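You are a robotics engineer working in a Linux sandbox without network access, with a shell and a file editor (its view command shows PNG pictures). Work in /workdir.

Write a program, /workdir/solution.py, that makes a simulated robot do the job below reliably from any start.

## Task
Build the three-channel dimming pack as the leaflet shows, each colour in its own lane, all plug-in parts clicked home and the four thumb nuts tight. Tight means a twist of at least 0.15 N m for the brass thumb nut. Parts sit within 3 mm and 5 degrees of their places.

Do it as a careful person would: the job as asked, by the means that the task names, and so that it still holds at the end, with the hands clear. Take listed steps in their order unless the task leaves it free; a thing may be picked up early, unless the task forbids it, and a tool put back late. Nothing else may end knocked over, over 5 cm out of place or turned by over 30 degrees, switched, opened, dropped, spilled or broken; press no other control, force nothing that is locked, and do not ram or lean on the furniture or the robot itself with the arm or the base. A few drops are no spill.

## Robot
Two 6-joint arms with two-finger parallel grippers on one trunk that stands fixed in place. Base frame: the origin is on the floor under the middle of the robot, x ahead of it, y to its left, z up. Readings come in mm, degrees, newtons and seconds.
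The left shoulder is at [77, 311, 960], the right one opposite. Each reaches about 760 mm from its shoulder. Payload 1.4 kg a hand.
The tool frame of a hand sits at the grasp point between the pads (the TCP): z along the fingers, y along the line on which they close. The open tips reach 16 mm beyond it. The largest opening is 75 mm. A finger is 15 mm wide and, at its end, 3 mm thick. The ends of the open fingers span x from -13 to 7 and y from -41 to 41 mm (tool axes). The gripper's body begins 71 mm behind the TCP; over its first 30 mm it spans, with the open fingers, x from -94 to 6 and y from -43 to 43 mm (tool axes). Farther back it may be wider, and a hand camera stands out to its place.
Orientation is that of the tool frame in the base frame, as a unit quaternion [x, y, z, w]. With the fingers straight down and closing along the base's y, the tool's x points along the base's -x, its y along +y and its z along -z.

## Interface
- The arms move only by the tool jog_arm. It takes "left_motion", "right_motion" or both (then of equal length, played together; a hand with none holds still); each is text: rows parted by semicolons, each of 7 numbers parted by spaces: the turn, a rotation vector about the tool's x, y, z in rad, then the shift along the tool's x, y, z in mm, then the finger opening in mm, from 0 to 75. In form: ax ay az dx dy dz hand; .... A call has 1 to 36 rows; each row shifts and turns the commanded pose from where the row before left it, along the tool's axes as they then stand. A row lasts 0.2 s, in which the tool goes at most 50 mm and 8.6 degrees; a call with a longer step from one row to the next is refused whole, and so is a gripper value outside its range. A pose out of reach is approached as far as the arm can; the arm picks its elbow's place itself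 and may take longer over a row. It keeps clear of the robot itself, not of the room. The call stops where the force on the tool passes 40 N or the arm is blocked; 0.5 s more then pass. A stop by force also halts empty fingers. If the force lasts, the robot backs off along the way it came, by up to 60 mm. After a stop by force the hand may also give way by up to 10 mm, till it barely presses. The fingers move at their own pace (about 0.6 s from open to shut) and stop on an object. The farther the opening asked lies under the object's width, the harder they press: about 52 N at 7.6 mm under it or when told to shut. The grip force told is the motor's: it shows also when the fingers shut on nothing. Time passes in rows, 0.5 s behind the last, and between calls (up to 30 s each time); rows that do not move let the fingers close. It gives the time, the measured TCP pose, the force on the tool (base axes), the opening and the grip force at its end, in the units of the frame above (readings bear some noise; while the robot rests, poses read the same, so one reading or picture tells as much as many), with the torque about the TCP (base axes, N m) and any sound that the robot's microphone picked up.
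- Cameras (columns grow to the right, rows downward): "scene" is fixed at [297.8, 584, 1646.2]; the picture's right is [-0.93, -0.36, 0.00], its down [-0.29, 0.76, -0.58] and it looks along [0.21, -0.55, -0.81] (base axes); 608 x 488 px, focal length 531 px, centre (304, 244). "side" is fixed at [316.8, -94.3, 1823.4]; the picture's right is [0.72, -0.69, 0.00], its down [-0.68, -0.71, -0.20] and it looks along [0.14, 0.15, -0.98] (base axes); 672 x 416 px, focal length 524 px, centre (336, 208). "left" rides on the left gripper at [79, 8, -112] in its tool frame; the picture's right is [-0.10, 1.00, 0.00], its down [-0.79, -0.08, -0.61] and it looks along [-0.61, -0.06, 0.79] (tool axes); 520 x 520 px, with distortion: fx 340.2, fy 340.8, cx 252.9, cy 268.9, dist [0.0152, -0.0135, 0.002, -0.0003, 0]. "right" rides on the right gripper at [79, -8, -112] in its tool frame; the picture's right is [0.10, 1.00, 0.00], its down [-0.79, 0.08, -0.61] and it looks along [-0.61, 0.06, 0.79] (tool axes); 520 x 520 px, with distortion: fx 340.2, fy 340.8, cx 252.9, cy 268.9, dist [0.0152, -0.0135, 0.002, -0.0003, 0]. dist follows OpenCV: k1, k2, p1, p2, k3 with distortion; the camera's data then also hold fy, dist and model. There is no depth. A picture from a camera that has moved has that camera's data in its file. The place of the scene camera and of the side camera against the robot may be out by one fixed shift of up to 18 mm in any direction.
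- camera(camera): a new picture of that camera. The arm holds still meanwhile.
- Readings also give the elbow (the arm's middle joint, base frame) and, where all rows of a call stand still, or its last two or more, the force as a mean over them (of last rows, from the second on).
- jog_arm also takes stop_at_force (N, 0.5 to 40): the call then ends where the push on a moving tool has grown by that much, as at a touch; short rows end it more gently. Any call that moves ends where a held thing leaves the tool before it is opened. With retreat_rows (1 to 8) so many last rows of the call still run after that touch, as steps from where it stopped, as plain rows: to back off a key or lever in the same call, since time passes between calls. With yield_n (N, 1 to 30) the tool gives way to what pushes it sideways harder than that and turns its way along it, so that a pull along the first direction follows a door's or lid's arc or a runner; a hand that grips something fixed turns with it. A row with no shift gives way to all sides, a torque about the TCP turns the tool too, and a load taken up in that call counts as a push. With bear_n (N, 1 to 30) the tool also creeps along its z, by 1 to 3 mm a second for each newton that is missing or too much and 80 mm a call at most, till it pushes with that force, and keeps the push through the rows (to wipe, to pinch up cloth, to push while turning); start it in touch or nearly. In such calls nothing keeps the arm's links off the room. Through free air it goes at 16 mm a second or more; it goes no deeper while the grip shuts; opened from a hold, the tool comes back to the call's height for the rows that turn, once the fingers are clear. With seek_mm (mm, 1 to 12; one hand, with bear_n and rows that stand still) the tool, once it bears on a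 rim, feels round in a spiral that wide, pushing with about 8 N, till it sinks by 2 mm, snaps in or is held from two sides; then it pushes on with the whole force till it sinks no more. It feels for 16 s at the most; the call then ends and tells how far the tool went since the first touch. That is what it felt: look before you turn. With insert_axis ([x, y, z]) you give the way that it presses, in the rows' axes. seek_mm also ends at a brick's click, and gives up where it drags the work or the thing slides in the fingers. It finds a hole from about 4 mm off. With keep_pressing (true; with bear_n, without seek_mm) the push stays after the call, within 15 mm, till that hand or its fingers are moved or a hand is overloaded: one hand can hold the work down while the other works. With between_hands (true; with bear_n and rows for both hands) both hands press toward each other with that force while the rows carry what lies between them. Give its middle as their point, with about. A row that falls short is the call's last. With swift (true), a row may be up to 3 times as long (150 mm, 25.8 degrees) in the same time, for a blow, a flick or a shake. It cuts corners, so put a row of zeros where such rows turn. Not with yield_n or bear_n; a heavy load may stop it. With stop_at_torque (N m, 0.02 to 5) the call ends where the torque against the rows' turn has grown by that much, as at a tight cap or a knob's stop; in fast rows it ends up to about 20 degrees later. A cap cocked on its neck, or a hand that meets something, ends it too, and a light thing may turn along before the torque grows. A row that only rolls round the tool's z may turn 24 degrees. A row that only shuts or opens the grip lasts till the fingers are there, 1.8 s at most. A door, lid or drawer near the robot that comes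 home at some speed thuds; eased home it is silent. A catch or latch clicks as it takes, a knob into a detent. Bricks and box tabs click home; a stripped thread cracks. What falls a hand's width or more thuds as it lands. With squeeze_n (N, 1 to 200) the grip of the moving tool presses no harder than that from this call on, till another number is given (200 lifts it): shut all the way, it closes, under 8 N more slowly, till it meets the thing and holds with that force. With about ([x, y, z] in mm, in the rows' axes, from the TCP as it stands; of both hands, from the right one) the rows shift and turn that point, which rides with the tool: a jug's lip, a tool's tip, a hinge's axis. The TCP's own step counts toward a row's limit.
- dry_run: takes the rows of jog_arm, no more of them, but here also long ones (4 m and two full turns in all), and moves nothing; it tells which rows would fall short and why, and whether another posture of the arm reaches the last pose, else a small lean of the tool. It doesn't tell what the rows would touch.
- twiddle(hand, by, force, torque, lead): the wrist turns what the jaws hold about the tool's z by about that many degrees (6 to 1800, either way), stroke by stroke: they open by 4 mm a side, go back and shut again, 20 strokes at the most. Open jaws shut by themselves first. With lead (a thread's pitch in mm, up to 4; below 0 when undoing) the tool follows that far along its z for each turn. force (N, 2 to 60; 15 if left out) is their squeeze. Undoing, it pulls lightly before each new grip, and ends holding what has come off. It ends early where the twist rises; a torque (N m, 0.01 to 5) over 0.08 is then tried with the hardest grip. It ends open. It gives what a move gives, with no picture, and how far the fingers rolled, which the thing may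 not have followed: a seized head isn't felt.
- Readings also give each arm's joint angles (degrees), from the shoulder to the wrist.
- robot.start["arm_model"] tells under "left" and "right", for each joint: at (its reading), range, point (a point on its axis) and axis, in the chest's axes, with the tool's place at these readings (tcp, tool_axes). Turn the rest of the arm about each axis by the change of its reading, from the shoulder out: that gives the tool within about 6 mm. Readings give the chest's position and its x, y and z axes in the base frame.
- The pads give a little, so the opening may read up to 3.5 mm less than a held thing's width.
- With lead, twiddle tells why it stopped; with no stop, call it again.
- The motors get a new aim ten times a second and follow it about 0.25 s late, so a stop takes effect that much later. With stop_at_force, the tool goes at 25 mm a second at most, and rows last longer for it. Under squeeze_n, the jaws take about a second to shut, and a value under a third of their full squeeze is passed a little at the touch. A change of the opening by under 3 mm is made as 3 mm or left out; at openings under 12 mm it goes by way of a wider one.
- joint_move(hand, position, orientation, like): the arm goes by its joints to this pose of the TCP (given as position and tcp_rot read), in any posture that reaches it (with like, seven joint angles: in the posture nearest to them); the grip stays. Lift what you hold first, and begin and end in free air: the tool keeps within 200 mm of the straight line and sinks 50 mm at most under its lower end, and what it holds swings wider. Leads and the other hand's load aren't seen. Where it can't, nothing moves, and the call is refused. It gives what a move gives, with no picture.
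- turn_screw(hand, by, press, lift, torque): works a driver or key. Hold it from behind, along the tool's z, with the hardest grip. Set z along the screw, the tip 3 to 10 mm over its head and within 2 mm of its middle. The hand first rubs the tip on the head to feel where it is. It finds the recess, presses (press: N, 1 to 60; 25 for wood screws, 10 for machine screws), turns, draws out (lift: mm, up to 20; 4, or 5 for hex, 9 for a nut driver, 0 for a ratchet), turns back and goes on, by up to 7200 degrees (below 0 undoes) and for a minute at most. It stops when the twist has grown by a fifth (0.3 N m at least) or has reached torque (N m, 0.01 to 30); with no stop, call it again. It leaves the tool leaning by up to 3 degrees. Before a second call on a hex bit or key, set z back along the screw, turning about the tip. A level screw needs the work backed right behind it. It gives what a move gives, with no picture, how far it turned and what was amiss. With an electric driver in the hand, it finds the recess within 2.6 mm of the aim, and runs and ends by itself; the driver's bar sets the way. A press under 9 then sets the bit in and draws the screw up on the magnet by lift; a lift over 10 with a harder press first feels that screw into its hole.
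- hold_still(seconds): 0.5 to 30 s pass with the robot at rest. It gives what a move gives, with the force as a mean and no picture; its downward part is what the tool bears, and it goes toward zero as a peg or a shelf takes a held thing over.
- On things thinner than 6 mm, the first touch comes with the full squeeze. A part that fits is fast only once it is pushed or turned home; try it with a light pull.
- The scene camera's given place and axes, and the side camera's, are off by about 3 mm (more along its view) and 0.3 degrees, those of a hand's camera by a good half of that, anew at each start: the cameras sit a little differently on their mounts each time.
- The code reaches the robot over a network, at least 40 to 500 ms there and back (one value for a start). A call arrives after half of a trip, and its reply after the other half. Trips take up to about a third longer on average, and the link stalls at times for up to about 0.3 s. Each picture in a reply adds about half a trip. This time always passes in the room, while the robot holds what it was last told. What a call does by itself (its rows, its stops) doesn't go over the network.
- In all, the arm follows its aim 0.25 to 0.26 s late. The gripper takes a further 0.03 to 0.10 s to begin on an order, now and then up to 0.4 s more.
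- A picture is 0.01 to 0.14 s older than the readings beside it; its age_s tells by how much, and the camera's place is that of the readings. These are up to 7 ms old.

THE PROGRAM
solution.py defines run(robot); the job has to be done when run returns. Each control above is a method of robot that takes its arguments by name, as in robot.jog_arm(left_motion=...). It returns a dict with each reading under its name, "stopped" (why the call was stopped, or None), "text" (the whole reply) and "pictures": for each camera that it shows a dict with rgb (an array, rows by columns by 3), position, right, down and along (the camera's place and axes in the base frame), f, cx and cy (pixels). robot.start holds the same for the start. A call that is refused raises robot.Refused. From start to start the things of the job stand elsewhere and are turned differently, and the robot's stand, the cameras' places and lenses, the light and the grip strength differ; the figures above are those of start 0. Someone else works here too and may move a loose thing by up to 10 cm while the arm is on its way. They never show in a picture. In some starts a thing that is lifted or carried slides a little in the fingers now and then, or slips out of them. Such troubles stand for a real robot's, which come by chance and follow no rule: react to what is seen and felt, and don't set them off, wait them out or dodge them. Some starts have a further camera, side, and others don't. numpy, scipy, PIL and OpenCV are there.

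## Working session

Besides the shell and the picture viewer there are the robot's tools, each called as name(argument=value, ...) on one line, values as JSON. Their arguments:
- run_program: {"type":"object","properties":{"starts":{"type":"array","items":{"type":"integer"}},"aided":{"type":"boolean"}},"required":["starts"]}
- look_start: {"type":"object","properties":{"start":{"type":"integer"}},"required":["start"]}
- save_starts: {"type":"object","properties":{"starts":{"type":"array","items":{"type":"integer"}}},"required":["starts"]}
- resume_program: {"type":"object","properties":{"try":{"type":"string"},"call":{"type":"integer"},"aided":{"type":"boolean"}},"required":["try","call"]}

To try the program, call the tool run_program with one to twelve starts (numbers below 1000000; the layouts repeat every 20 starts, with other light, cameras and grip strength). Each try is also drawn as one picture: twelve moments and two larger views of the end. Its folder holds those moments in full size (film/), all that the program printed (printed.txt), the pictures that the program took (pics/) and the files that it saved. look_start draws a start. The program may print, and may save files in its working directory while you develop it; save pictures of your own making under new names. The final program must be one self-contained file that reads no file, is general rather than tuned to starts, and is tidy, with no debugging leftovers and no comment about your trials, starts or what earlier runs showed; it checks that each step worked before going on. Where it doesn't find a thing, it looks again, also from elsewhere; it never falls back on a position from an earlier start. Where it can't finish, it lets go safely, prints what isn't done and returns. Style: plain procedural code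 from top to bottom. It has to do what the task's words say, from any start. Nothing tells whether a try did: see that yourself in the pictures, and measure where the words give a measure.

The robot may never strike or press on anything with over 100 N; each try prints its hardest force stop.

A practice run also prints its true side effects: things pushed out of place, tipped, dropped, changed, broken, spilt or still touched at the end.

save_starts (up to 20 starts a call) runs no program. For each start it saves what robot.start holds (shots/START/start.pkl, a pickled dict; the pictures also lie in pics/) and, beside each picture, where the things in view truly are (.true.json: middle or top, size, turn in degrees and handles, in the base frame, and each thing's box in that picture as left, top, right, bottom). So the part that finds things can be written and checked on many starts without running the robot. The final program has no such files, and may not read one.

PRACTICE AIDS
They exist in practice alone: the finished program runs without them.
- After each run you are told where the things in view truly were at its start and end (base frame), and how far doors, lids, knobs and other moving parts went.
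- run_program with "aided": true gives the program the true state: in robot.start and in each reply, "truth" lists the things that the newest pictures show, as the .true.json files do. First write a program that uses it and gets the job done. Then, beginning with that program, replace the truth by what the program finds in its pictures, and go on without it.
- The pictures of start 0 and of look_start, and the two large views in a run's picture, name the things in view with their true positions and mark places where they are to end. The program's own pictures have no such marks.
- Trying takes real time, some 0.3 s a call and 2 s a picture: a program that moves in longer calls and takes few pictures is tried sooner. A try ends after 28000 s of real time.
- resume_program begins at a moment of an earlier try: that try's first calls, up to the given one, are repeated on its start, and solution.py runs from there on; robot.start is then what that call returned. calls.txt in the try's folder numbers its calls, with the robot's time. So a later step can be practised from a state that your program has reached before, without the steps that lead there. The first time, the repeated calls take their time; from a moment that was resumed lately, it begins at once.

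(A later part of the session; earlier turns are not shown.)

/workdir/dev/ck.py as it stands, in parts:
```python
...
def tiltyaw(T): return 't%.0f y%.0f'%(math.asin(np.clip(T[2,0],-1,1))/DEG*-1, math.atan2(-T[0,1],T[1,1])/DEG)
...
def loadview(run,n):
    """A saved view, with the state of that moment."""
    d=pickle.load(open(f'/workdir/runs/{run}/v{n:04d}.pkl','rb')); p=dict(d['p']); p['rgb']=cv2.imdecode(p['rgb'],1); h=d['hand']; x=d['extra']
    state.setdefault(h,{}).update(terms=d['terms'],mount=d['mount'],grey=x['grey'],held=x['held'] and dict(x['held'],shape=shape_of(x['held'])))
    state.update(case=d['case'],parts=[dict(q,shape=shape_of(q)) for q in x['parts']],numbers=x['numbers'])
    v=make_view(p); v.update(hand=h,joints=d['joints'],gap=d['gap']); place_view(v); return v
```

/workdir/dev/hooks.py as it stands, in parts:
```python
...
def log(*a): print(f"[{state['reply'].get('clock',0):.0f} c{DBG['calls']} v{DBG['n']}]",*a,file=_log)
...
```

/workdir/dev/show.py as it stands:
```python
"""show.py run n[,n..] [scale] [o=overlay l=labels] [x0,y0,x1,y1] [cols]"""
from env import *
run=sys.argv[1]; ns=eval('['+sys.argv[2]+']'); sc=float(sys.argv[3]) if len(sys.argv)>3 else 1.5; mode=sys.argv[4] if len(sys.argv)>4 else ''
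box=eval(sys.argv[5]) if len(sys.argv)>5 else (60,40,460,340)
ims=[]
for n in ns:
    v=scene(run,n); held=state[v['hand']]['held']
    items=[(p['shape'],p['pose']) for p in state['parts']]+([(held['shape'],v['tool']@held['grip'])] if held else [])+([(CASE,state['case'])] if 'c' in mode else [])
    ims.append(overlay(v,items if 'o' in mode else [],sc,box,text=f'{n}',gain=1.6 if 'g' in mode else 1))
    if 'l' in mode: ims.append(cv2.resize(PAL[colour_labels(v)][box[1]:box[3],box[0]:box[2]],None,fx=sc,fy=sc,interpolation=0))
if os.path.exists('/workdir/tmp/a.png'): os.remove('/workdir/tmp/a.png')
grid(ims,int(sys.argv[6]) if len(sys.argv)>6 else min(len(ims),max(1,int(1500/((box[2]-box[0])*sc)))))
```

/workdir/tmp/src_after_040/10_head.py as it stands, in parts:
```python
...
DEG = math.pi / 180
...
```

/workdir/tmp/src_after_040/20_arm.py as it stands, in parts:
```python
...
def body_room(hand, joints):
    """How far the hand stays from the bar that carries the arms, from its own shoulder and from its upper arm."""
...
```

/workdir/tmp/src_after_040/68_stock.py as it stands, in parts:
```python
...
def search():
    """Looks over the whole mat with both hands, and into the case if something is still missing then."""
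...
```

View /workdir/tmp/a.png

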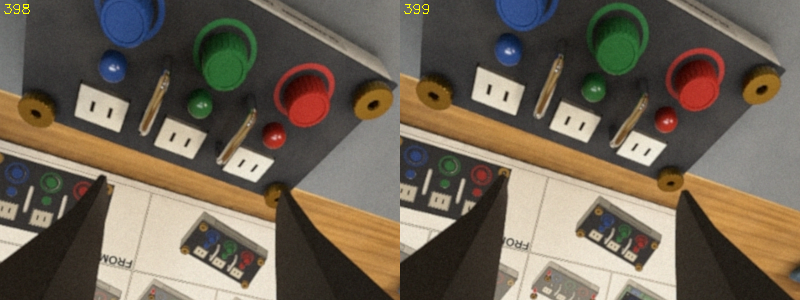

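```bash
cd /workdir; python3 - <<'E'
import glob,re
import numpy as np
R=[]
for f in sorted(glob.glob('runs/039*/log.txt')+glob.glob('runs/04[03]*/log.txt')):
    for l in open(f):
        m=re.search(r'v(\d+)\] +case match ([\d.]+) n (\d+) \[(.*?)\]',l)
        if m: R.append((f[5:17],int(m.group(1)),float(m.group(2)),int(m.group(3)),*[float(x) for x in m.group(4).split()]))
A=np.array([r[2:] for r in R]); ok=(A[:,0]>.52)&(A[:,1]>60)
print(len(A),ok.sum()); print(np.histogram(A[:,0],bins=np.arange(0,1.05,.05))[0])
print('z',np.histogram(A[ok,4],bins=np.arange(-10,11,1))[0])
for r,o in zip(R,ok):
    if o and (abs(r[6])>4.5 or r[2]<.62 or np.hypot(r[4],r[5])>7): print(r)
print('rejected'); 
for r,o in zip(R,ok):
    if not o: print(r)
E
grep -n "def close_views" -A22 src/65_find.py src/68_stock.py src/55_room.py | cut -d- -f3-; grep -n "def viewpoint" -A28 src/55_room.py
```

```text
3734 3719
[  0   5   3   0   2   0   1   3   1   0   1   4   7  38 128 399 931 936
 992 283]
z [   0    1    0    0    0    0    5   32  259 1346 1528  461   86    1
    0    0    0    0    0    0]
('039_start100', 243, 0.73, 130, -7.16, 1.96, 0.28, -0.06, 0.22, 2.67)
('039_start112', 450, 0.61, 147, -0.04, 0.99, 2.06, 0.38, 0.64, 0.05)
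('040_start123', 411, 0.6, 141, -0.1, -0.36, 0.86, 0.71, -0.08, 0.06)
('040_start128', 198, 0.59, 357, 2.59, -0.08, 0.02, 0.32, -0.04, 0.65)
('040_start131', 225, 0.55, 356, 0.98, -1.9, -0.1, 0.65, 0.37, -0.21)
('040_start135', 70, 0.8, 1205, 1.36, 15.12, 0.01, 0.07, 0.1, 0.32)
('040_start136', 64, 0.8, 1231, 0.96, 19.0, 0.19, 0.09, -0.01, 1.02)
('040_start136', 67, 0.8, 1214, -0.78, 19.71, -0.22, 0.17, -0.0, 0.67)
('040_start137', 283, 0.54, 143, 0.54, 0.18, 1.47, 0.32, -0.15, 0.03)
('043_start150', 398, 0.65, 434, -9.08, 1.89, 1.81, 0.0, -0.02, -0.45)
('043_start150', 399, 0.57, 384, -10.21, -3.07, -8.05, -0.64, 1.3, -0.06)
rejected
('039_start100', 52, 0.09, 1187, 0.06, -0.13, -0.43, 0.07, 0.08, -0.54)
('039_start100', 52, 0.1, 1192, -2.18, -3.52, -1.14, 0.11, 0.04, -1.05)
('039_start100', 55, 0.11, 1191, -1.44, 2.12, 0.66, -0.02, -0.01, 0.33)
('039_start100', 55, 0.14, 1132, -4.42, 10.34, 4.41, -0.1, -0.12, 2.51)
('039_start100', 243, 0.2, 135, 0.66, 2.35, 3.15, 0.33, 0.14, 2.37)
('039_start101', 232, 0.06, 328, 0.69, 0.03, 0.35, 0.02, -0.31, 0.85)
('039_start101', 232, 0.06, 336, -1.96, -3.68, -1.19, 0.19, -0.04, 0.85)
('039_start101', 233, 0.09, 577, -0.76, 1.92, -1.25, 0.1, -0.05, -0.91)
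('039_start101', 233, 0.09, 577, -1.19, 2.41, -0.13, 0.19, -0.01, -0.92)
('040_start131', 333, 0.33, 284, 0.19, 2.41, 1.35, 0.03, 0.14, 0.97)
('040_start135', 70, 0.37, 1162, 2.19, -5.58, 0.01, 0.06, 0.08, 0.33)
('040_start136', 64, 0.36, 1192, 1.61, -4.75, 0.55, -0.32, 0.09, 0.79)
('040_start136', 67, 0.36, 1171, 0.29, -4.09, 0.42, -0.17, 0.23, 0.48)
('043_start150', 398, 0.42, 391, -5.59, 1.39, 1.31, 0.34, 2.24, -0.37)
('043_start150', 399, 0.2, 330, 3.25, -1.59, 0.93, -0.17, 0.21, 0.26)

    take_turn(hand)
    heading = bearing(hand, point)
    views = [look_at(hand, point, heading + turn * DEG, slant * DEG, distance) for turn, slant in angles]
    return [view for view in views if view]


def examine(colour, point, names):
    """Identifies a part from close by, with more views of its top where it could lie either way."""
    hand = nearer_hand(point)
    views = close_views(hand, point)
    forget_the_moved(views)
    part = identify(views, colour, point, names)
    for turn in (0, 180, 90, 270):
        if not part or part['score'] < -.15 or part['lead'] > .1 and part['score'] > .3:
            break
        top = part['pose'][:3, 2]
        view = look_at(hand, part['pose'][:3, 3], math.atan2(-top[1], -top[0]) + turn * DEG, 55 * DEG, 195)
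        views += [view] if view else []
        part = identify(views, colour, part['pose'][:3, 3], names) or part
    #D log('  examined',part and brief(part),len(views),'views')
    return dict(part, examined=True) if part and part['score'] > 0 else None

130:def viewpoint(hand, target, heading, slant, distance):
131-    """The reachable tool pose nearest to the wish that shows the target in the picture's free upper half."""
132-    turns, slants, ranges = (grid.ravel() for grid in np.meshgrid(
133-        np.arange(-180, 180, 10) * DEG, np.arange(-10, 71, 5) * DEG, distance * np.array([1, 1.15, 1.35, 1.6])))
134-    mount = camera_mount(hand)
135-    ray = mount[:3, :3] @ unit(np.array([0, -.4235, 1]))
136-    poses = frame(target, tool_turn(heading + turns, slants - math.atan2(-ray[0], ray[2])))
137-    poses = poses @ frame(-mount[:3, 3] - ranges[:, None] * ray)
138-    cost = np.abs(turns) * (.3 + math.sin(abs(slant))) + np.abs(slants - slant) + np.log(ranges / distance)
139-    order = np.argsort(cost)
140-    eyes = (poses[order] @ mount)[:, :3, 3]
141-    order = order[~blocks_sight(BAR, raised(np.eye(4), 30), np.array(target, float), eyes, 15)]
142-    order = order[joint_slack(hand, poses[order]) > 5][:200]
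143-    order = order[clearance(height_map(obstacles(), 10), poses[order], moving_points(hand)) > 20]
144-    order = order[carry(poses[order], moving_points(hand))[..., 2].min(-1) > BOARD_Z + 45]
145-    return poses[order[0]] if len(order) else None
146-
147-
148-def look_at(hand, target, heading, slant, distance):
149-    """A view of the target with the fingers wide open, or None if the arm can't get one."""
150-    pose = viewpoint(hand, target, heading, slant, distance)
151-    if pose is None:
152-        return None
153-    travel(hand, pose, 75.)
154-    return look(hand)
155-
156-
```

```bash
cd /workdir; F='case match\|twist\|  end \|drag \|anchor\|stops so far\|line_up\|found'; grep -v "$F" runs/043_start149/log.txt | awk -F'[][ ]' '($2>1095 && $2<1330)' | cut -c1-200 | head -40; echo; grep -v "$F" runs/043_start141/log.txt | awk -F'[][ ]' '($2>1190 && $2<1330)' | cut -c1-200 | head -16; echo;  grep -v "$F" runs/043_start142/log.txt | awk -F'[][ ]' '($2>1120 && $2<1260)' | cut -c1-200 | head -16; echo; grep -v "$F" runs/043_start159/log.txt | awk -F'[][ ]' '($2>1505 && $2<1640)' | cut -c1-200 | head -14; awk -F'[][ ]' '($2>250 && $2<275)' runs/043_start150/log.txt | cut -c1-200
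```

```text
[1098 c746 v197]     refit dimmer [-0.03 -0.04 -0.13 -0.13] match 0.61 n 108 col 1.00 [-0.24 -0.04  0.41 -0.04  0.02  0.01]
[1098 c746 v197]   LANDED dimmer [ 0.49 -0.28  2.88  0.42  0.09 -0.23] aim [0. 0.] tips 9.8
[1098 c747 v197]   !! jog_arm None ['heard: snap']
[1100 c747 v197]     press 23 J2 6.3 snap
[1100 c748 v198]   HOME dimmer [ 0.27 -1.   -0.43  0.65  0.08 -0.23]
[1104 c751 v198] CK 751 DONE fit_part dimmer green rss 262 cpu 61
[1117 c760 v201]   examined blue dimmer [-192.4  371.7    3.9] tilt 129 score 0.74 lead 0.32 marks 0.00 sunk -1.02 3 views
[1117 c760 v201] plan blue dimmer [-192.4  371.7    3.9] tilt 129 score 0.74 lead 0.32 marks 0.00 sunk -1.02 ('left', 30.0, '1.6', 't-10 y17', 't50 y-70', False)
[1124 c764 v202]     refit dimmer [0.55 0.48] match 0.96 n 78 col 1.00 [ 1.01 -3.01 -3.11 -5.44  0.25 -1.41]
[1125 c765 v202]     creep [ 0.34  0.24 -0.26  0.39 -0.15  0.09]
[1131 c770 v202]     creep [-0.63  0.27  0.89 -0.21  0.29  0.04]
[1132 c771 v202]     shut 0.0 for 30.0 43.2
[1132 c771 v202] TROUBLE the fingers missed the dimmer
[1132 c771 v202] CK 771 trouble
[1221 c835 v227]   examined blue dimmer [-201.3  393.7   -5.3] tilt 90 score 0.60 lead 0.24 marks 0.63 sunk -0.37 3 views
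[1221 c835 v227] plan blue dimmer [-201.3  393.7   -5.3] tilt 90 score 0.60 lead 0.24 marks 0.63 sunk -0.37 None
[1221 c835 v227] aside ('left', np.float64(36.0), '2.1', 't-10 y-70', 't-10 y-100', array([-170.  ,  322.  ,    5.25]))
[1226 c838 v227]   !! jog_arm None ["left hand out of reach, approached as far as the arm can: row 22 (row 22: the arm would meet the robot's body; short by 13.0 mm and 0.0 degrees)"]
[1232 c838 v227] TROUBLE the left arm fell short of its goal
[1232 c838 v227] CK 838 trouble
[1244 c848 v228] plan blue dimmer [-201.   393.9   -5.3] tilt 90 score 0.60 lead 0.24 marks 0.63 sunk -0.37 None
[1244 c848 v228] aside ('left', np.float64(36.0), '2.7', 't-22 y-70', 't-22 y-100', array([-170.  ,  322.  ,    5.25]))
[1255 c853 v229]     refit dimmer [0.36 0.36] match 0.80 n 122 col 1.00 [ 0.94 -3.12 -2.41  0.35 -0.13  0.18]
[1257 c854 v229]     creep [-0.73  0.64  1.04  0.05  0.15 -0.03]
[1260 c857 v229]     creep [-0.23 -0.69  0.06 -0.03 -0.03 -0.16]
[1262 c858 v229]     shut 38.9 for 36.0 12.9
[1263 c860 v230]     refit dimmer [-0.49 -0.54 -0.62 -0.56] match 0.20 n 109 col 0.88 [ 1.14  0.72  0.11 -0.06 -0.03 -0.01]
[1266 c862 v231]     refit dimmer [-0.51 -0.55 -0.61 -0.62] match 0.16 n 109 col 1.00 [ 1.   -0.01 -0.03  0.15 -0.01 -0.05]
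[1267 c863 v231]     creep [ 0.63 -1.3   0.08 -0.15 -0.11 -0.35]
[1280 c873 v234]   examined blue dimmer [-135.1  327.7    4.8] tilt 90 score 0.83 lead 0.38 marks 0.83 sunk 1.30 3 views
[1280 c873 v234] plan blue dimmer [-135.1  327.7    4.8] tilt 90 score 0.83 lead 0.38 marks 0.83 sunk 1.30 ('left', 36.0, '2.1', 't-34 y66', 't53 y-100', False)
[1286 c877 v235]     refit dimmer [0.41 0.38] match 0.82 n 90 col 1.00 [-1.99  0.54 -4.51 -0.27 -0.18 -0.4 ]
[1287 c878 v235]     creep [ 0.47  0.39  0.74 -0.13 -0.28 -0.2 ]
[1288 c879 v235]     creep [ 0.19  0.36 -0.27  0.21 -0.13 -0.11]
[1289 c880 v235]     shut 35.3 for 36.0 55.5
[1291 c882 v236]     refit dimmer [0.19 0.25 0.08 0.04] match 0.79 n 117 col 1.00 [ 0.58  0.1  -1.47  2.03 -0.9   0.09]
[1297 c884 v237]     refit dimmer [0.35 0.34 0.22 0.1 ] match 0.75 n 86 col 1.00 [ 0.05  0.78 -0.59  1.95 -0.29  0.04]
[1298 c885 v237]     creep [ 0.69 -0.27  0.36 -0.08  0.11  0.05]
[1311 c895 v240]   examined blue dimmer [-83.7 243.3   1.8] tilt 0 score 0.78 lead 0.45 marks 0.58 sunk 1.28 3 views
[1311 c895 v240] plan blue dimmer [-83.7 243.3   1.8] tilt 0 score 0.78 lead 0.45 marks 0.58 sunk 1.28 ('right', 30.0, '1.9', 't-4 y168', 't-4 y90', True)

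[1191 c752 v210]     press 21 J2 6.8 snap
[1191 c753 v211]   HOME dimmer [-0.52  0.29 -0.5   0.11  0.03  0.32]
[1195 c756 v211] CK 756 DONE fit_part dimmer green rss 269 cpu 54
[1207 c764 v214]   examined blue dimmer [-173.6  311.7    0.6] tilt 90 score 0.72 lead 0.33 marks 0.86 sunk -1.21 3 views
[1207 c764 v214] plan blue dimmer [-173.6  311.7    0.6] tilt 90 score 0.72 lead 0.33 marks 0.86 sunk -1.21 None
[1207 c764 v214] aside ('left', np.float64(36.0), '1.8', 't-20 y-58', 't-22 y100', array([-170.  ,  322.  ,    5.25]))
[1218 c768 v215]     refit dimmer [0.52 0.53] match 0.83 n 131 col 1.00 [-0.41 -2.45  0.57 -1.28 -2.42 -1.17]
[1220 c769 v215]     creep [ 0.48 -0.88 -1.06 -0.23  0.   -0.07]
[1226 c774 v215]     creep [-0.02 -0.29  0.47  0.21 -0.09 -0.27]
[1228 c775 v215]     shut 29.7 for 36.0 8.5
[1228 c775 v215] TROUBLE the fingers missed the dimmer
[1228 c775 v215] CK 775 trouble
[1326 c839 v240]   examined blue dimmer [-174.7  320.5   -1.8] tilt 90 score 0.56 lead 0.27 marks 0.84 sunk -1.73 3 views
[1326 c839 v240] plan blue dimmer [-174.7  320.5   -1.8] tilt 90 score 0.56 lead 0.27 marks 0.84 sunk -1.73 ('left', 30.0, '2.9', 't-10 y-59', 't-10 y90', False)

[1134 c797 v214]   examined blue dimmer [ -4.9 386.6   0.6] tilt 95 score 0.38 lead 0.26 marks 0.00 sunk 1.45 3 views
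[1134 c797 v214] plan blue dimmer [ -4.9 386.6   0.6] tilt 95 score 0.38 lead 0.26 marks 0.00 sunk 1.45 ('left', 36.0, '-0.6', 't-25 y13', 't53 y40', False)
[1140 c801 v215]     refit dimmer [0.29 0.08] match 0.77 n 92 col 1.00 [-1.05 -1.35 -0.82 -0.32  0.7  -0.14]
[1143 c804 v215]     creep [-0.48 -0.57 -0.4  -0.09  0.15 -0.15]
[1150 c810 v215]     creep [ 0.71 -1.36 -0.52 -0.43 -0.15  0.15]
[1152 c811 v215]     shut 31.0 for 36.0 58.0
[1152 c811 v215] TROUBLE the fingers missed the dimmer
[1152 c811 v215] CK 811 trouble
[1241 c875 v240]   examined blue dimmer [ -7.  394.1  -3.5] tilt 90 score 0.52 lead 0.31 marks 0.00 sunk 1.67 3 views
[1241 c875 v240] plan blue dimmer [ -7.  394.1  -3.5] tilt 90 score 0.52 lead 0.31 marks 0.00 sunk 1.67 ('left', 30.0, '-0.7', 't-22 y4', 't56 y-50', False)
[1247 c879 v241]     refit dimmer [0.28 0.42] match 0.73 n 100 col 1.00 [ 0.65 -1.09 -3.6  -0.06 -3.86 -0.29]
[1249 c881 v241]     creep [ 0.55  0.57 -0.25 -0.01 -0.54  0.24]
[1255 c886 v241]     creep [-0.31  0.04  0.2  -0.01 -0.2  -0.2 ]
[1256 c887 v241]     shut 29.2 for 30.0 57.7
[1257 c889 v242]     refit dimmer [0.2  0.22 0.07 0.09] match 0.74 n 86 col 1.00 [-0.83 -0.52  1.26 -0.45  4.58 -0.41]

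[1520 c998 v274]   examined yellow nut [-195.2  194.7   -1.9] tilt 1 score 0.96 lead 0.60 marks 1.95 sunk 4.73 3 views
[1520 c998 v274] plan yellow nut [-195.2  194.7   -1.9] tilt 1 score 0.96 lead 0.60 marks 1.95 sunk 4.73 ('left', 24.0, '0.9', 't-4 y34', 't-4 y0', True)
[1522 c1001 v274]   !! jog_arm None ["left hand out of reach, approached as far as the arm can: row 4 (row 4: the arm would meet the robot's body; short by 15.0 mm and 0.0 degrees)"]
[1524 c1002 v275]     refit nut [0.53 0.53] match 0.75 n 61 col 1.00 [ 2.04  0.49 -4.65  1.32 -3.77 -2.92]
[1529 c1006 v275]     creep [ 3.56 -0.84 -2.01  0.12 -0.44 -0.23]
[1537 c1013 v275]     creep [-0.89 -0.26 -3.34  0.02  0.36  0.02]
[1538 c1014 v275]     shut 12.6 for 24.0 55.4
[1538 c1014 v275] TROUBLE the fingers missed the nut
[1538 c1014 v275] CK 1014 trouble
[1629 c1079 v300]   examined yellow nut [-187.1  201.7    1.6] tilt 90 score 0.59 lead 0.46 marks 0.87 sunk 1.70 3 views
[1629 c1079 v300] plan yellow nut [-187.1  201.7    1.6] tilt 90 score 0.59 lead 0.46 marks 0.87 sunk 1.70 ('left', 24.0, '1.7', 't-30 y-64', 't54 y-60', False)
[1635 c1083 v301]     refit nut [0.24 0.23] match 0.67 n 75 col 1.00 [-0.58 -0.63  0.68  0.23  0.12  0.13]
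[1638 c1086 v301]     creep [ 0.15  0.4  -0.43  0.07 -0.12 -0.39]
[256 c163 v58]     creep [-0.68  0.71 -6.28  0.36  0.3   0.05]
[257 c164 v58]     shut 22.7 for 24.0 49.6
[258 c166 v59]     refit nut [0.28 0.23 0.14 0.08] match 0.76 n 39 col 1.00 [  1.3   -0.45  -2.07   0.61 -16.07  -0.17]
[261 c168 v60]     refit nut [0.37 0.37 0.31 0.3 ] match 0.82 n 41 col 0.99 [ 0.28 -0.24 -0.09 -0.01 -0.75  0.06]
[265 c171 v60]     creep [-30.27  12.72   3.95   4.98  11.05  -0.4 ]
[265 c172 v60]   !! jog_arm stopped in row 1 (left hand): the force on the tool passed its limit at 40 N (the readings are from after the stop); the commanded pose is now the measured one []
[269 c174 v60]     anchor left [-0.43  1.2   1.12 -0.66  0.28 -0.04]
[274 c177 v60]     anchor right [-0.01 -0.06  0.02 -0.02 -0.12 -0.18]
```

```bash
cd /workdir; awk -F'[][ ]' '($2>225 && $2<275)' runs/043_start150/log.txt | cut -c1-220; sed -n '163,176p' runs/043_start150/calls.txt; cd dev; python3 - <<'E'
from ck import *
for n in (59,60,61):
    v=loadview('043_start150',n); print(n,v['hand'],v['joints']/DEG,v['tool'][:3,3],tiltyaw(v['tool']),body_room(v['hand'],v['joints']))
E
python3 show.py 043_start150 58,59,60 1 o
```

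```text
[235 c149 v57]   examined yellow nut [-216.   104.6  -10.9] tilt 16 score 0.33 lead 0.17 marks 1.96 sunk 0.53 4 views
[235 c149 v57] aside ('left', np.float64(24.0), '3.8', 't8 y5', 't-8 y-0', array([-144.,  238.,   -1.]))
[240 c151 v57]     anchor left [-0.11  0.04  0.05 -0.06  0.02  0.34]
[245 c154 v58]     refit nut [0.13 0.15] match 0.73 n 61 col 0.94 [ 2.69 -3.64 -1.86 -1.63 -0.76 -2.96]
[247 c156 v58]     creep [-0.3  -0.89  0.27 -0.18 -0.39  0.03]
[256 c163 v58]     creep [-0.68  0.71 -6.28  0.36  0.3   0.05]
[257 c164 v58]     shut 22.7 for 24.0 49.6
[258 c166 v59]     refit nut [0.28 0.23 0.14 0.08] match 0.76 n 39 col 1.00 [  1.3   -0.45  -2.07   0.61 -16.07  -0.17]
[261 c168 v60]     refit nut [0.37 0.37 0.31 0.3 ] match 0.82 n 41 col 0.99 [ 0.28 -0.24 -0.09 -0.01 -0.75  0.06]
[265 c171 v60]     creep [-30.27  12.72   3.95   4.98  11.05  -0.4 ]
[265 c172 v60]   !! jog_arm stopped in row 1 (left hand): the force on the tool passed its limit at 40 N (the readings are from after the stop); the commanded pose is now the measured one []
[269 c174 v60]     anchor left [-0.43  1.2   1.12 -0.66  0.28 -0.04]
[274 c177 v60]     anchor right [-0.01 -0.06  0.02 -0.02 -0.12 -0.18]
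163 255.5 s jog_arm
164 256.6 s jog_arm
165 258.1 s jog_arm
166 258.3 s camera
167 260.8 s jog_arm
168 261.0 s camera
169 262.5 s jog_arm
170 263.8 s jog_arm
171 265.3 s jog_arm
172 266.2 s jog_arm
173 267.7 s jog_arm
174 269.2 s jog_arm
175 270.1 s joint_move
176 273.2 s jog_arm
59 left [-49.5   50.08 -10.07 -43.49   8.61  50.4 ] [327.21 -41.12 771.91] t8 y2 53.11196950694672
60 left [-24.09  77.24 -58.85  -6.97  -7.6   21.01] [441.9   81.84 771.64] t-13 y-1 100.4774418871809
61 right [ 19.18  51.76 -48.55 -18.23  -0.28  -1.28] [ 518.38 -150.61  923.1 ] t10 y18 123.43321468877701Traceback (most recent call last):
  File "/workdir/dev/show.py", line 9, in <module>
    ims.append(overlay(v,items if 'o' in mode else [],sc,box,text=f'{n}',gain=1.6 if 'g' in mode else 1))
               ~~~~~~~^^^^^^^^^^^^^^^^^^^^^^^^^^^^^^^^^^^^^^^^^^^^^^^^^^^^^^^^^^^^^^^^^^^^^^^^^^^^^^^^^^
  File "<string>", line 12, in overlay
IndexError: tuple index out of range
```

View /workdir/tmp/a.png

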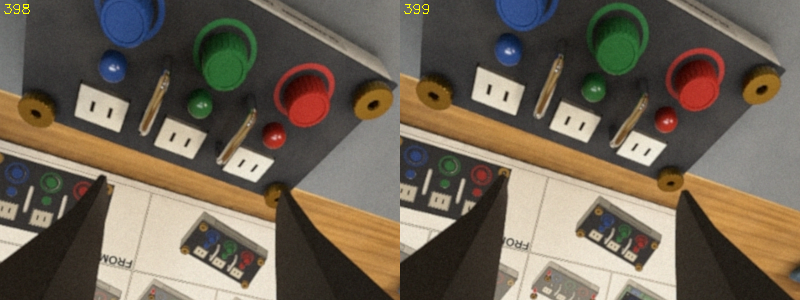

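```bash
cd /workdir; ls src dev; wc -l src/*; cat src/88_case.py
```

```text
dev:
__pycache__
build.py
cal0.py
ck.py
close.sh
draw.py
e37.py
env.py
fing.py
geo1.py
geo2.py
hooks.py
kin.py
lib0.py
lint.py
lst.py
mont.py
nutset.py
pinch_reach.py
plot.py
reg.py
sfm.py
sheet.py
show.py
st_pick.py
sub.py
t1.py
t10.py
t11.py
t12.py
t13.py
t14.py
t15.py
t16.py
t17.py
t18.py
t19.py
t2.py
t20.py
t21.py
t22.py
t23.py
t24.py
t25.py
t26.py
t27.py
t28.py
t29.py
t3.py
t30.py
t31.py
t32.py
t33.py
t34.py
t35.py
t36.py
t37.py
t38.py
t39.py
t4.py
t40.py
t41.py
t42.py
t43.py
t44.py
t45.py
t46.py
t47.py
t5.py
t6.py
t7.py
t8.py
t9.py
tcase.py
tclose.py
tfind.py
tflow.py
tmat.py
tparts.py
tplan.py
tplate.py
tune.py
vis0.py
x1.py
x2.py
x3.py
x4.py
x5.py
x6.py
x7.py
x8.py

src:
10_head.py
20_arm.py
30_motion.py
40_shapes.py
45_models.py
50_vision.py
55_room.py
60_calib.py
65_find.py
68_stock.py
70_grasp.py
75_handle.py
80_plug.py
84_plate.py
86_nuts.py
88_case.py
90_job.py
   100 src/10_head.py
   113 src/20_arm.py
   103 src/30_motion.py
    63 src/40_shapes.py
    88 src/45_models.py
   137 src/50_vision.py
   156 src/55_room.py
   159 src/60_calib.py
   254 src/65_find.py
   158 src/68_stock.py
   229 src/70_grasp.py
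   193 src/75_handle.py
   108 src/80_plug.py
    61 src/84_plate.py
   141 src/86_nuts.py
   122 src/88_case.py
   124 src/90_job.py
  2309 total
# ---------------------------------------------------------------------------------------------------- moving the case

WORKING_X, LONGEST_PULL, WALL, WALL_OPENING = 410., 140., 2.7, 20.
SLIDE = np.array([1., 1., 0., 0., 0., 90.])


def refind_case():
    """Looks for the case where it was last seen, and wherever else a view suggests."""
    last = state['case']
    for hand in sorted(HANDS, key=lambda hand: hand != nearer_hand(last[:3, 3])):
        for angles, distance in (((0, 15), 290), ((45, 25), 340), ((-45, 25), 400)):
            for view in close_views(hand, last[:3, 3], [angles], distance):
                if fitted_at(PLATE_SEAT):
                    guesses = [guess @ inverse(PLATE_SEAT) for guess in guess_plate(view)]
                else:
                    guesses = guess_case(view)
                for guess in (last, *guesses):
                    move_case(guess)
                    try:
                        return see_case(view)
                    except Trouble:
                        move_case(last)
    raise Trouble('the case was not found again')


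def clear_the_way(distance):
    """Moves aside whatever lies where the case is to be drawn."""
    lane = [([block(distance + 30, 266, -TABLE_DROP, 0, -distance / 2 - 66)], state['case'])]
    state['reserved'] = lane
    for _ in range(14):
        if len(state['parts']) < state['counted']:
            search()
        tops = height_map(lane, 0)
        in_the_way = [part for part in loose(state['parts']) if part['kind'] != 'plate'
                      and clearance(tops, part['pose'], part['shape']['corners']) < 100]
        if not in_the_way:
            return
        if not any(move_aside(part) for part in sorted(in_the_way, key=lambda part: -part['pose'][2, 3])):
            break
    raise Trouble('the way for the case could not be cleared')


def slide(hand, goal, lift):
    """Takes the tool to a goal in short steps, leaning into the way as hard as the sliding case needs.

    A turn counts as the way that it makes at the lever in SLIDE. A lifting force takes some of the case's weight
    off the mat; it is lessened whenever the tool rides up.
    """
    arm, start = state[hand], tool_pose(hand)
    whole = step_between(start, goal)
    length, way = np.linalg.norm(whole * SLIDE), unit(whole * SLIDE) * SLIDE
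    done, force, stops = 0., 3., 0
    while done < length - 2 and force < 26 and stops < 4:
        wanted = min(done + 16, length + 4)
        ahead = nudged(start, whole * wanted / length)
        leaning = deflection(hand, force * way[:3] + lift * UP, ahead[:3, 3], force * way[3:])
        ran = play(hand, paced(hand, [arm['aim'], readings_for(hand, ahead) + arm['droop'] + leaning], .3))
        done, before = step_between(start, tool_pose(hand)) @ way, done
        force += .12 * (wanted - done) + (done - before < 2) if ran else -1
        lift = max(lift - .4 * np.clip((tool_pose(hand) - ahead)[2, 3] - 1, 0, 5), 0.)
        stops += not ran
        #D log('    drag %.0f of %.0f F %.1f L %.1f'%(done,length,force,lift),step_between(ahead,tool_pose(hand))/U6)
    relax(hand)


def astray(goal):
    return np.linalg.norm(step_between(state['case'], goal) * SLIDE) > 25


def haul(hand, grasp, width, goal, lift):
    """Closes the hovering hand on the case, or on the plate on it, and slides it to a goal."""
    opening = state[hand]['gap']
    creep(hand, state['case'] @ grasp, 1.)
    if abs(set_gap(hand, 0.) - width) > 4:
        raise Trouble('the fingers missed the case')
    #D log('    shut',reading(hand,'finger_gap'))
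    slide(hand, goal @ grasp, lift)
    move_case(tool_pose(hand) @ inverse(grasp))
    set_gap(hand, opening)
    rise(hand)
    refind_case()
    #D log('HAULED',step_between(goal,state['case'])/U6)
    if astray(goal):
        raise Trouble('the case did not follow')


def draw_case_near():
    """Takes the case by its near wall and draws it to where the arms can press firmly."""
    drawn = -carry(inverse(state['station']), [state['case'][:3, 3]])[0, 0]
    distance = min(state['case'][0, 3] - WORKING_X, LONGEST_PULL - drawn)
    if distance < 15:
        return
    clear_the_way(distance)
    refind_case()
    turns = np.vstack([tool_turn(yaw * DEG, np.arange(0, 43, 3) * DEG) for yaw in (90, -90)])
    grasps = frame([WALL / 2 - 66, 0, RIM - 7], turns) @ frame(-PINCH)
    start, end, tops = state['case'], state['case'] @ frame([-distance, 0, 0]), height_map(obstacles(), 1)
    scores = {hand: ease(hand, start @ grasps, WALL_OPENING, tops) + ease(hand, end @ grasps, WALL_OPENING, None)
              for hand in HANDS}
    hand = max(HANDS, key=lambda hand: scores[hand].max())
    if scores[hand].max() < NO / 2:
        raise Trouble('the case is out of reach')
    grasp = grasps[scores[hand].argmax()]
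    #D log('pinch',hand,tiltyaw(start@grasp),distance)
    take_turn(hand)
    travel(hand, raised(start @ grasp, APPROACH), WALL_OPENING)
    haul(hand, grasp, WALL, end, 3.)


def put_case_back():
    """Takes the finished pack by its handles and slides it to where the case stood."""
    if not astray(state['station']):
        return
    refind_case()
    plan = plate_grasp(fitted_at(PLATE_SEAT), state['station'] @ PLATE_SEAT, state['parts'])
    hand, grasp = plan['hand'], PLATE_SEAT @ plan['grasp']
    take_turn(hand)
    travel(hand, raised(state['case'] @ grasp, APPROACH), 75.)
    creep(hand, raised(see_case(look(hand)) @ grasp, APPROACH), 1.5)
    haul(hand, grasp, HANDLE_SPAN, state['station'], 9.)
```

```bash
cd /workdir; cat src/75_handle.py
```

```text
# ---------------------------------------------------------------------------------------------------- handling parts

RUN_UP, LIGHT_GRIP, FULL_GRIP = 18., 12, 200


def turned_spread(turn, covariance):
    """A covariance given in a frame's axes, in outer axes."""
    both = np.kron(np.eye(2), turn)
    return both @ covariance @ both.T


def refit(view, part, pose, *priors):
    """The pose at which one view shows a part, or None. Each further prior is looser, and has to fit clearly better."""
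    if part['kind'] == 'plate':
        fit = fit_edges([view], PLATE, pose, priors[-1], (), (14, 5, 2.5), 40)
        #D log('    refit plate match %.2f n %d'%(fit['match'],fit['count']),step_between(pose,fit['pose'])/U6)
        return fit['pose'] if fit['match'] > .45 else None
    others = blockers_near(pose[:3, 3], part)
    in_front = rising_past(others, pose[:3, 3]) if 'grip' not in part else []
    outlines, body, fits = [outline_map(view, part['colour'], in_front)], KINDS[part['kind']]['body'], []
    for rank, prior in enumerate(priors):
        guess = fit_outlines([view], outlines, body, pose[None], prior)[0][0]
        for fit in (fit_edges([view], part['shape'], pose, prior, others, (10, 4, 2.5), 24),
                    fit_edges([view], part['shape'], pose, prior, others, (4, 2.5), 1, guess)):
            misfit = fit_outlines([view], outlines, body, fit['pose'][None], spread(.01, .01))[2][0]
            fits.append(dict(fit, score=fit['match'] - misfit - .12 * rank))
    fit = max(fits, key=lambda fit: fit['score'])
    labels = labels_at(view, colour_labels(view), carry(fit['pose'], .6 * body))
    coloured = (labels == 1 + COLOURS.index(part['colour'])).sum() / max((labels != HIDDEN).sum(), 1)
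    #D log('    refit',part['kind'],np.array([f['score'] for f in fits]),'match %.2f n %d col %.2f'%(fit['match'],fit['count'],coloured),step_between(pose,fit['pose'])/U6)
    return fit['pose'] if fit['match'] > np.interp(coloured, (.4, .6, 1), (.55, .35, .27)) else None


def along_sight(camera, pose, height):
    """The shift along a camera's line of sight that raises a pose by so much."""
    sight = unit((pose - camera)[:3, 3])
    return height * sight / min(sight[2], -.4)


def check_grip(view, fresh=False):
    """Makes sure that the part is still held, and measures whether it has slid in the fingers.

    One view tells little about depth and lean, so unless the grip is fresh they count only together with a shift
    across the line of sight.
    """
    part, turn, doubt = state[view['hand']]['held'], view['tool'][:3, :3], .9 if fresh else .25
    if abs(view['gap'] - part['gap']) > 3:
        raise Trouble(f'the {part["kind"]} has slipped')
    steady = turned_spread(turn, spread(doubt, (.1, 2 * doubt, .1)))
    slid = turned_spread(turn, spread((1.5, doubt, 1.5), (.1, 6, .1))) + spread((0, 0, 3), 0)
    before = view['tool'] @ part['grip']
    pose = refit(view, part, before, steady, slid)
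    if pose is not None:
        step, sight = step_between(before, pose), unit((before - view['camera'])[:3, 3])
        depth = step[:3] @ sight
        if np.linalg.norm(step[:3] - depth * sight) < max(1.5, .3 * abs(depth)):
            step[:3] -= (.5 if fresh else 1) * depth * sight
            step[3:] /= 1 if fresh else max(1, np.linalg.norm(step[3:]) / (1.5 * DEG))
        part['grip'] = inverse(view['tool']) @ nudged(before, step)


def creep(hand, goal, within):
    """Goes straight to a goal close by, and settles there."""
    for _ in range(3):
        if apart(tool_pose(hand), goal) > 3:
            follow(hand, straight(hand, tool_pose(hand), goal), .3, learn=.7)
    settle(hand, goal, within)
    #D log('    creep',step_between(tool_pose(hand),goal)/U6)


def pick(part, plan):
    """Takes a part up from where it lies."""
    hand, hold = plan['hand'], plan['turned'] @ plan['grasp']
    take_turn(hand)
    askew = plan.get('askew', 0)
    travel(hand, raised(part['pose'] @ hold, APPROACH), min(plan['width'] + OPENING + askew, 75.))
    doubt = spread((3, 3, 1), (.5, .5, 3)) if part['resting'] else spread((3, 3, 1.5), (2, 2, 3))
    view = look(hand)
    pose = refit(view, part, part['pose'], doubt)
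    forget(part)
    if pose is None and not sight_blocked(hand, part['pose'] @ hold, height_map(obstacles())):
        raise Trouble(f'the {part["kind"]} is no longer there')
    pose = part['pose'] if pose is None else pose
    if part['kind'] in KINDS and KINDS[part['kind']]['round']:
        pose = frame(along_sight(view['camera'], pose, -.8 * (pose - part['pose'])[2, 3])) @ pose
    creep(hand, raised(pose @ hold, APPROACH), 1.5)
    creep(hand, pose @ hold, .8)
    gap = set_gap(hand, 0, squeeze_n=LIGHT_GRIP if askew else FULL_GRIP)
    #D log('    shut',gap,'for',plan['width'],reading(hand,'grasp_force'))
    if not -4.5 < gap - plan['width'] < 2.5 + askew:
        raise Trouble(f'the fingers missed the {part["kind"]}')
    landed = carry(inverse(pose @ hold), [tool_pose(hand)[:3, 3]])[0]
    part.update(pose=pose @ plan['turned'], grip=frame(-landed * [1, 0, 1]) @ inverse(plan['grasp']), gap=gap)
    state[hand]['held'] = part
    follow(hand, straight(hand, tool_pose(hand), raised(pose @ hold, APPROACH)), .3)
    check_grip(look(hand), fresh=True)


def let_go(hand, pose, opening):
    """Opens the fingers, notes where the part stays, and draws the hand up."""
    part = state[hand].pop('held')
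    del part['grip']
    part['pose'] = pose
    state['parts'].append(part)
    set_gap(hand, reading(hand, 'finger_gap') + opening)
    follow(hand, straight(hand, tool_pose(hand), raised(tool_pose(hand), APPROACH)), .3)


def set_down(plan):
    """Puts the held part on the mat, to be taken again in another way."""
    hand = plan['hand']
    part = state[hand]['held']
    travel(hand, raised(plan['release'] @ inverse(part['grip']), 14))
    check_grip(look(hand))
    creep(hand, raised(plan['release'] @ inverse(part['grip']), -1.2), 1.5)
    part.update(examined=False, staged=part.get('staged', 0) + 1, resting=True)
    let_go(hand, plan['rest'], OPENING + 3)


def deflection(hand, force, point, torque=(0, 0, 0)):
    """How far past their place the joints must be aimed to exert a force at a point, and a torque in N mm."""
    return arm_jacobian(hand, read_joints(hand), point).T @ np.r_[force, torque] / STIFFNESS * 1.07


def move_case(pose):
    """Notes that the case, with all that is fitted to it, stands elsewhere."""
    pose = case_pose([*pose[:2, 3], rotation_vector(pose[:3, :3])[2]])
    for part in state['parts']:
        if part.get('fitted'):
            part['pose'] = pose @ inverse(state['case']) @ part['pose']
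    state['case'] = pose


def see_case(view):
    """The pose at which a view shows the case, going by the plate once that is on."""
    held, plate = state[view['hand']].get('held'), fitted_at(PLATE_SEAT)
    blockers = blockers_of(plate)[1:] + ([(held['shape'], view['tool'] @ held['grip'])] if held else [])
    shape, place = (PLATE, PLATE_SEAT) if plate else (CASE, np.eye(4))
    for shift, reaches, tries in ((2.5, (10, 5, 3), 20), (8, (30, 8, 3), 150)):
        prior = spread((shift, shift, 2.5), (.4, .4, shift / 3))
        fit = fit_edges([view], shape, state['case'] @ place, prior, blockers, reaches, tries)
        #D log('    case match %.2f n %d'%(fit['match'],fit['count']),step_between(state['case']@place,fit['pose'])/U6)
        if fit['count'] > 60 and fit['match'] > .52:
            move_case(fit['pose'] @ inverse(place))
            return fit['pose'] @ inverse(place)
    raise Trouble('the case could not be made out')


def check_reach(hand, goal, bias):
    """Refuses a goal that the arm can't take with the grip that it has, or keeps missing."""
    if joint_slack(hand, goal) < -1 or np.linalg.norm(bias[:3]) > 14:
        raise Trouble(f'the {hand} arm cannot bring the {state[hand]["held"]["kind"]} to its seat')


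def come_down(hand, goal, bias, depth=0.):
    """Descends evenly on the goal, aimed off by a bias, and on past it by a depth."""
    check_reach(hand, goal, bias)
    joints = straight(hand, raised(nudged(goal, bias), RUN_UP), raised(nudged(goal, bias), -depth))
    top = readings_for(hand, raised(nudged(goal, bias), RUN_UP))
    lag = state[hand]['droop'] + FRICTION * np.clip((joints[-1] - top) / (.8 * DEG), -1, 1)
    run_up = paced(hand, [state[hand]['aim'], top + state[hand]['droop']], .4)
    if not play(hand, np.vstack([run_up, paced(hand, np.vstack([top, joints]) + lag, .13)])):
        raise Trouble(f'the {hand} arm was stopped: {state["reply"]["stopped"]}')


def sight_seat(hand, seat):
    """Where one view shows a seat, and the step from there to the held part."""
    view = look(hand)
    check_grip(view)
    seen = (state['case'] if state[hand]['held']['kind'] == 'plate' else see_case(view)) @ seat
    return seen, step_between(seen, view['tool'] @ state[hand]['held']['grip'])


def line_up(hand, seat, height):
    """Rehearses the descent on a seat, by views that show both part and seat.

    Gives the seat as these views place it, and the bias with which the tool has to be aimed.
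    """
    part, seen, bias = state[hand]['held'], state['case'] @ seat, np.zeros(6)
    check_reach(hand, raised(seen, height) @ inverse(part['grip']), bias)
    travel(hand, raised(seen, height + RUN_UP) @ inverse(part['grip']))
    for count in range(1, 6):
        goal = raised(seen, height + 3 * (count == 1)) @ inverse(part['grip'])
        come_down(hand, goal, bias)
        miss = step_between(tool_pose(hand), goal)
        bias += miss * (.9, .55, .45, .45, .45)[count - 1]
        seen = nudged(seen, step_between(seen, sight_seat(hand, seat)[0]) / min(count, 2))
        #D log('    line_up miss',miss/U6,'off',step_between(seen,tool_pose(hand)@part['grip'])/U6)
        if count > 1 and np.linalg.norm(miss[:2]) < 1.3:
            break
    return seen, bias
```

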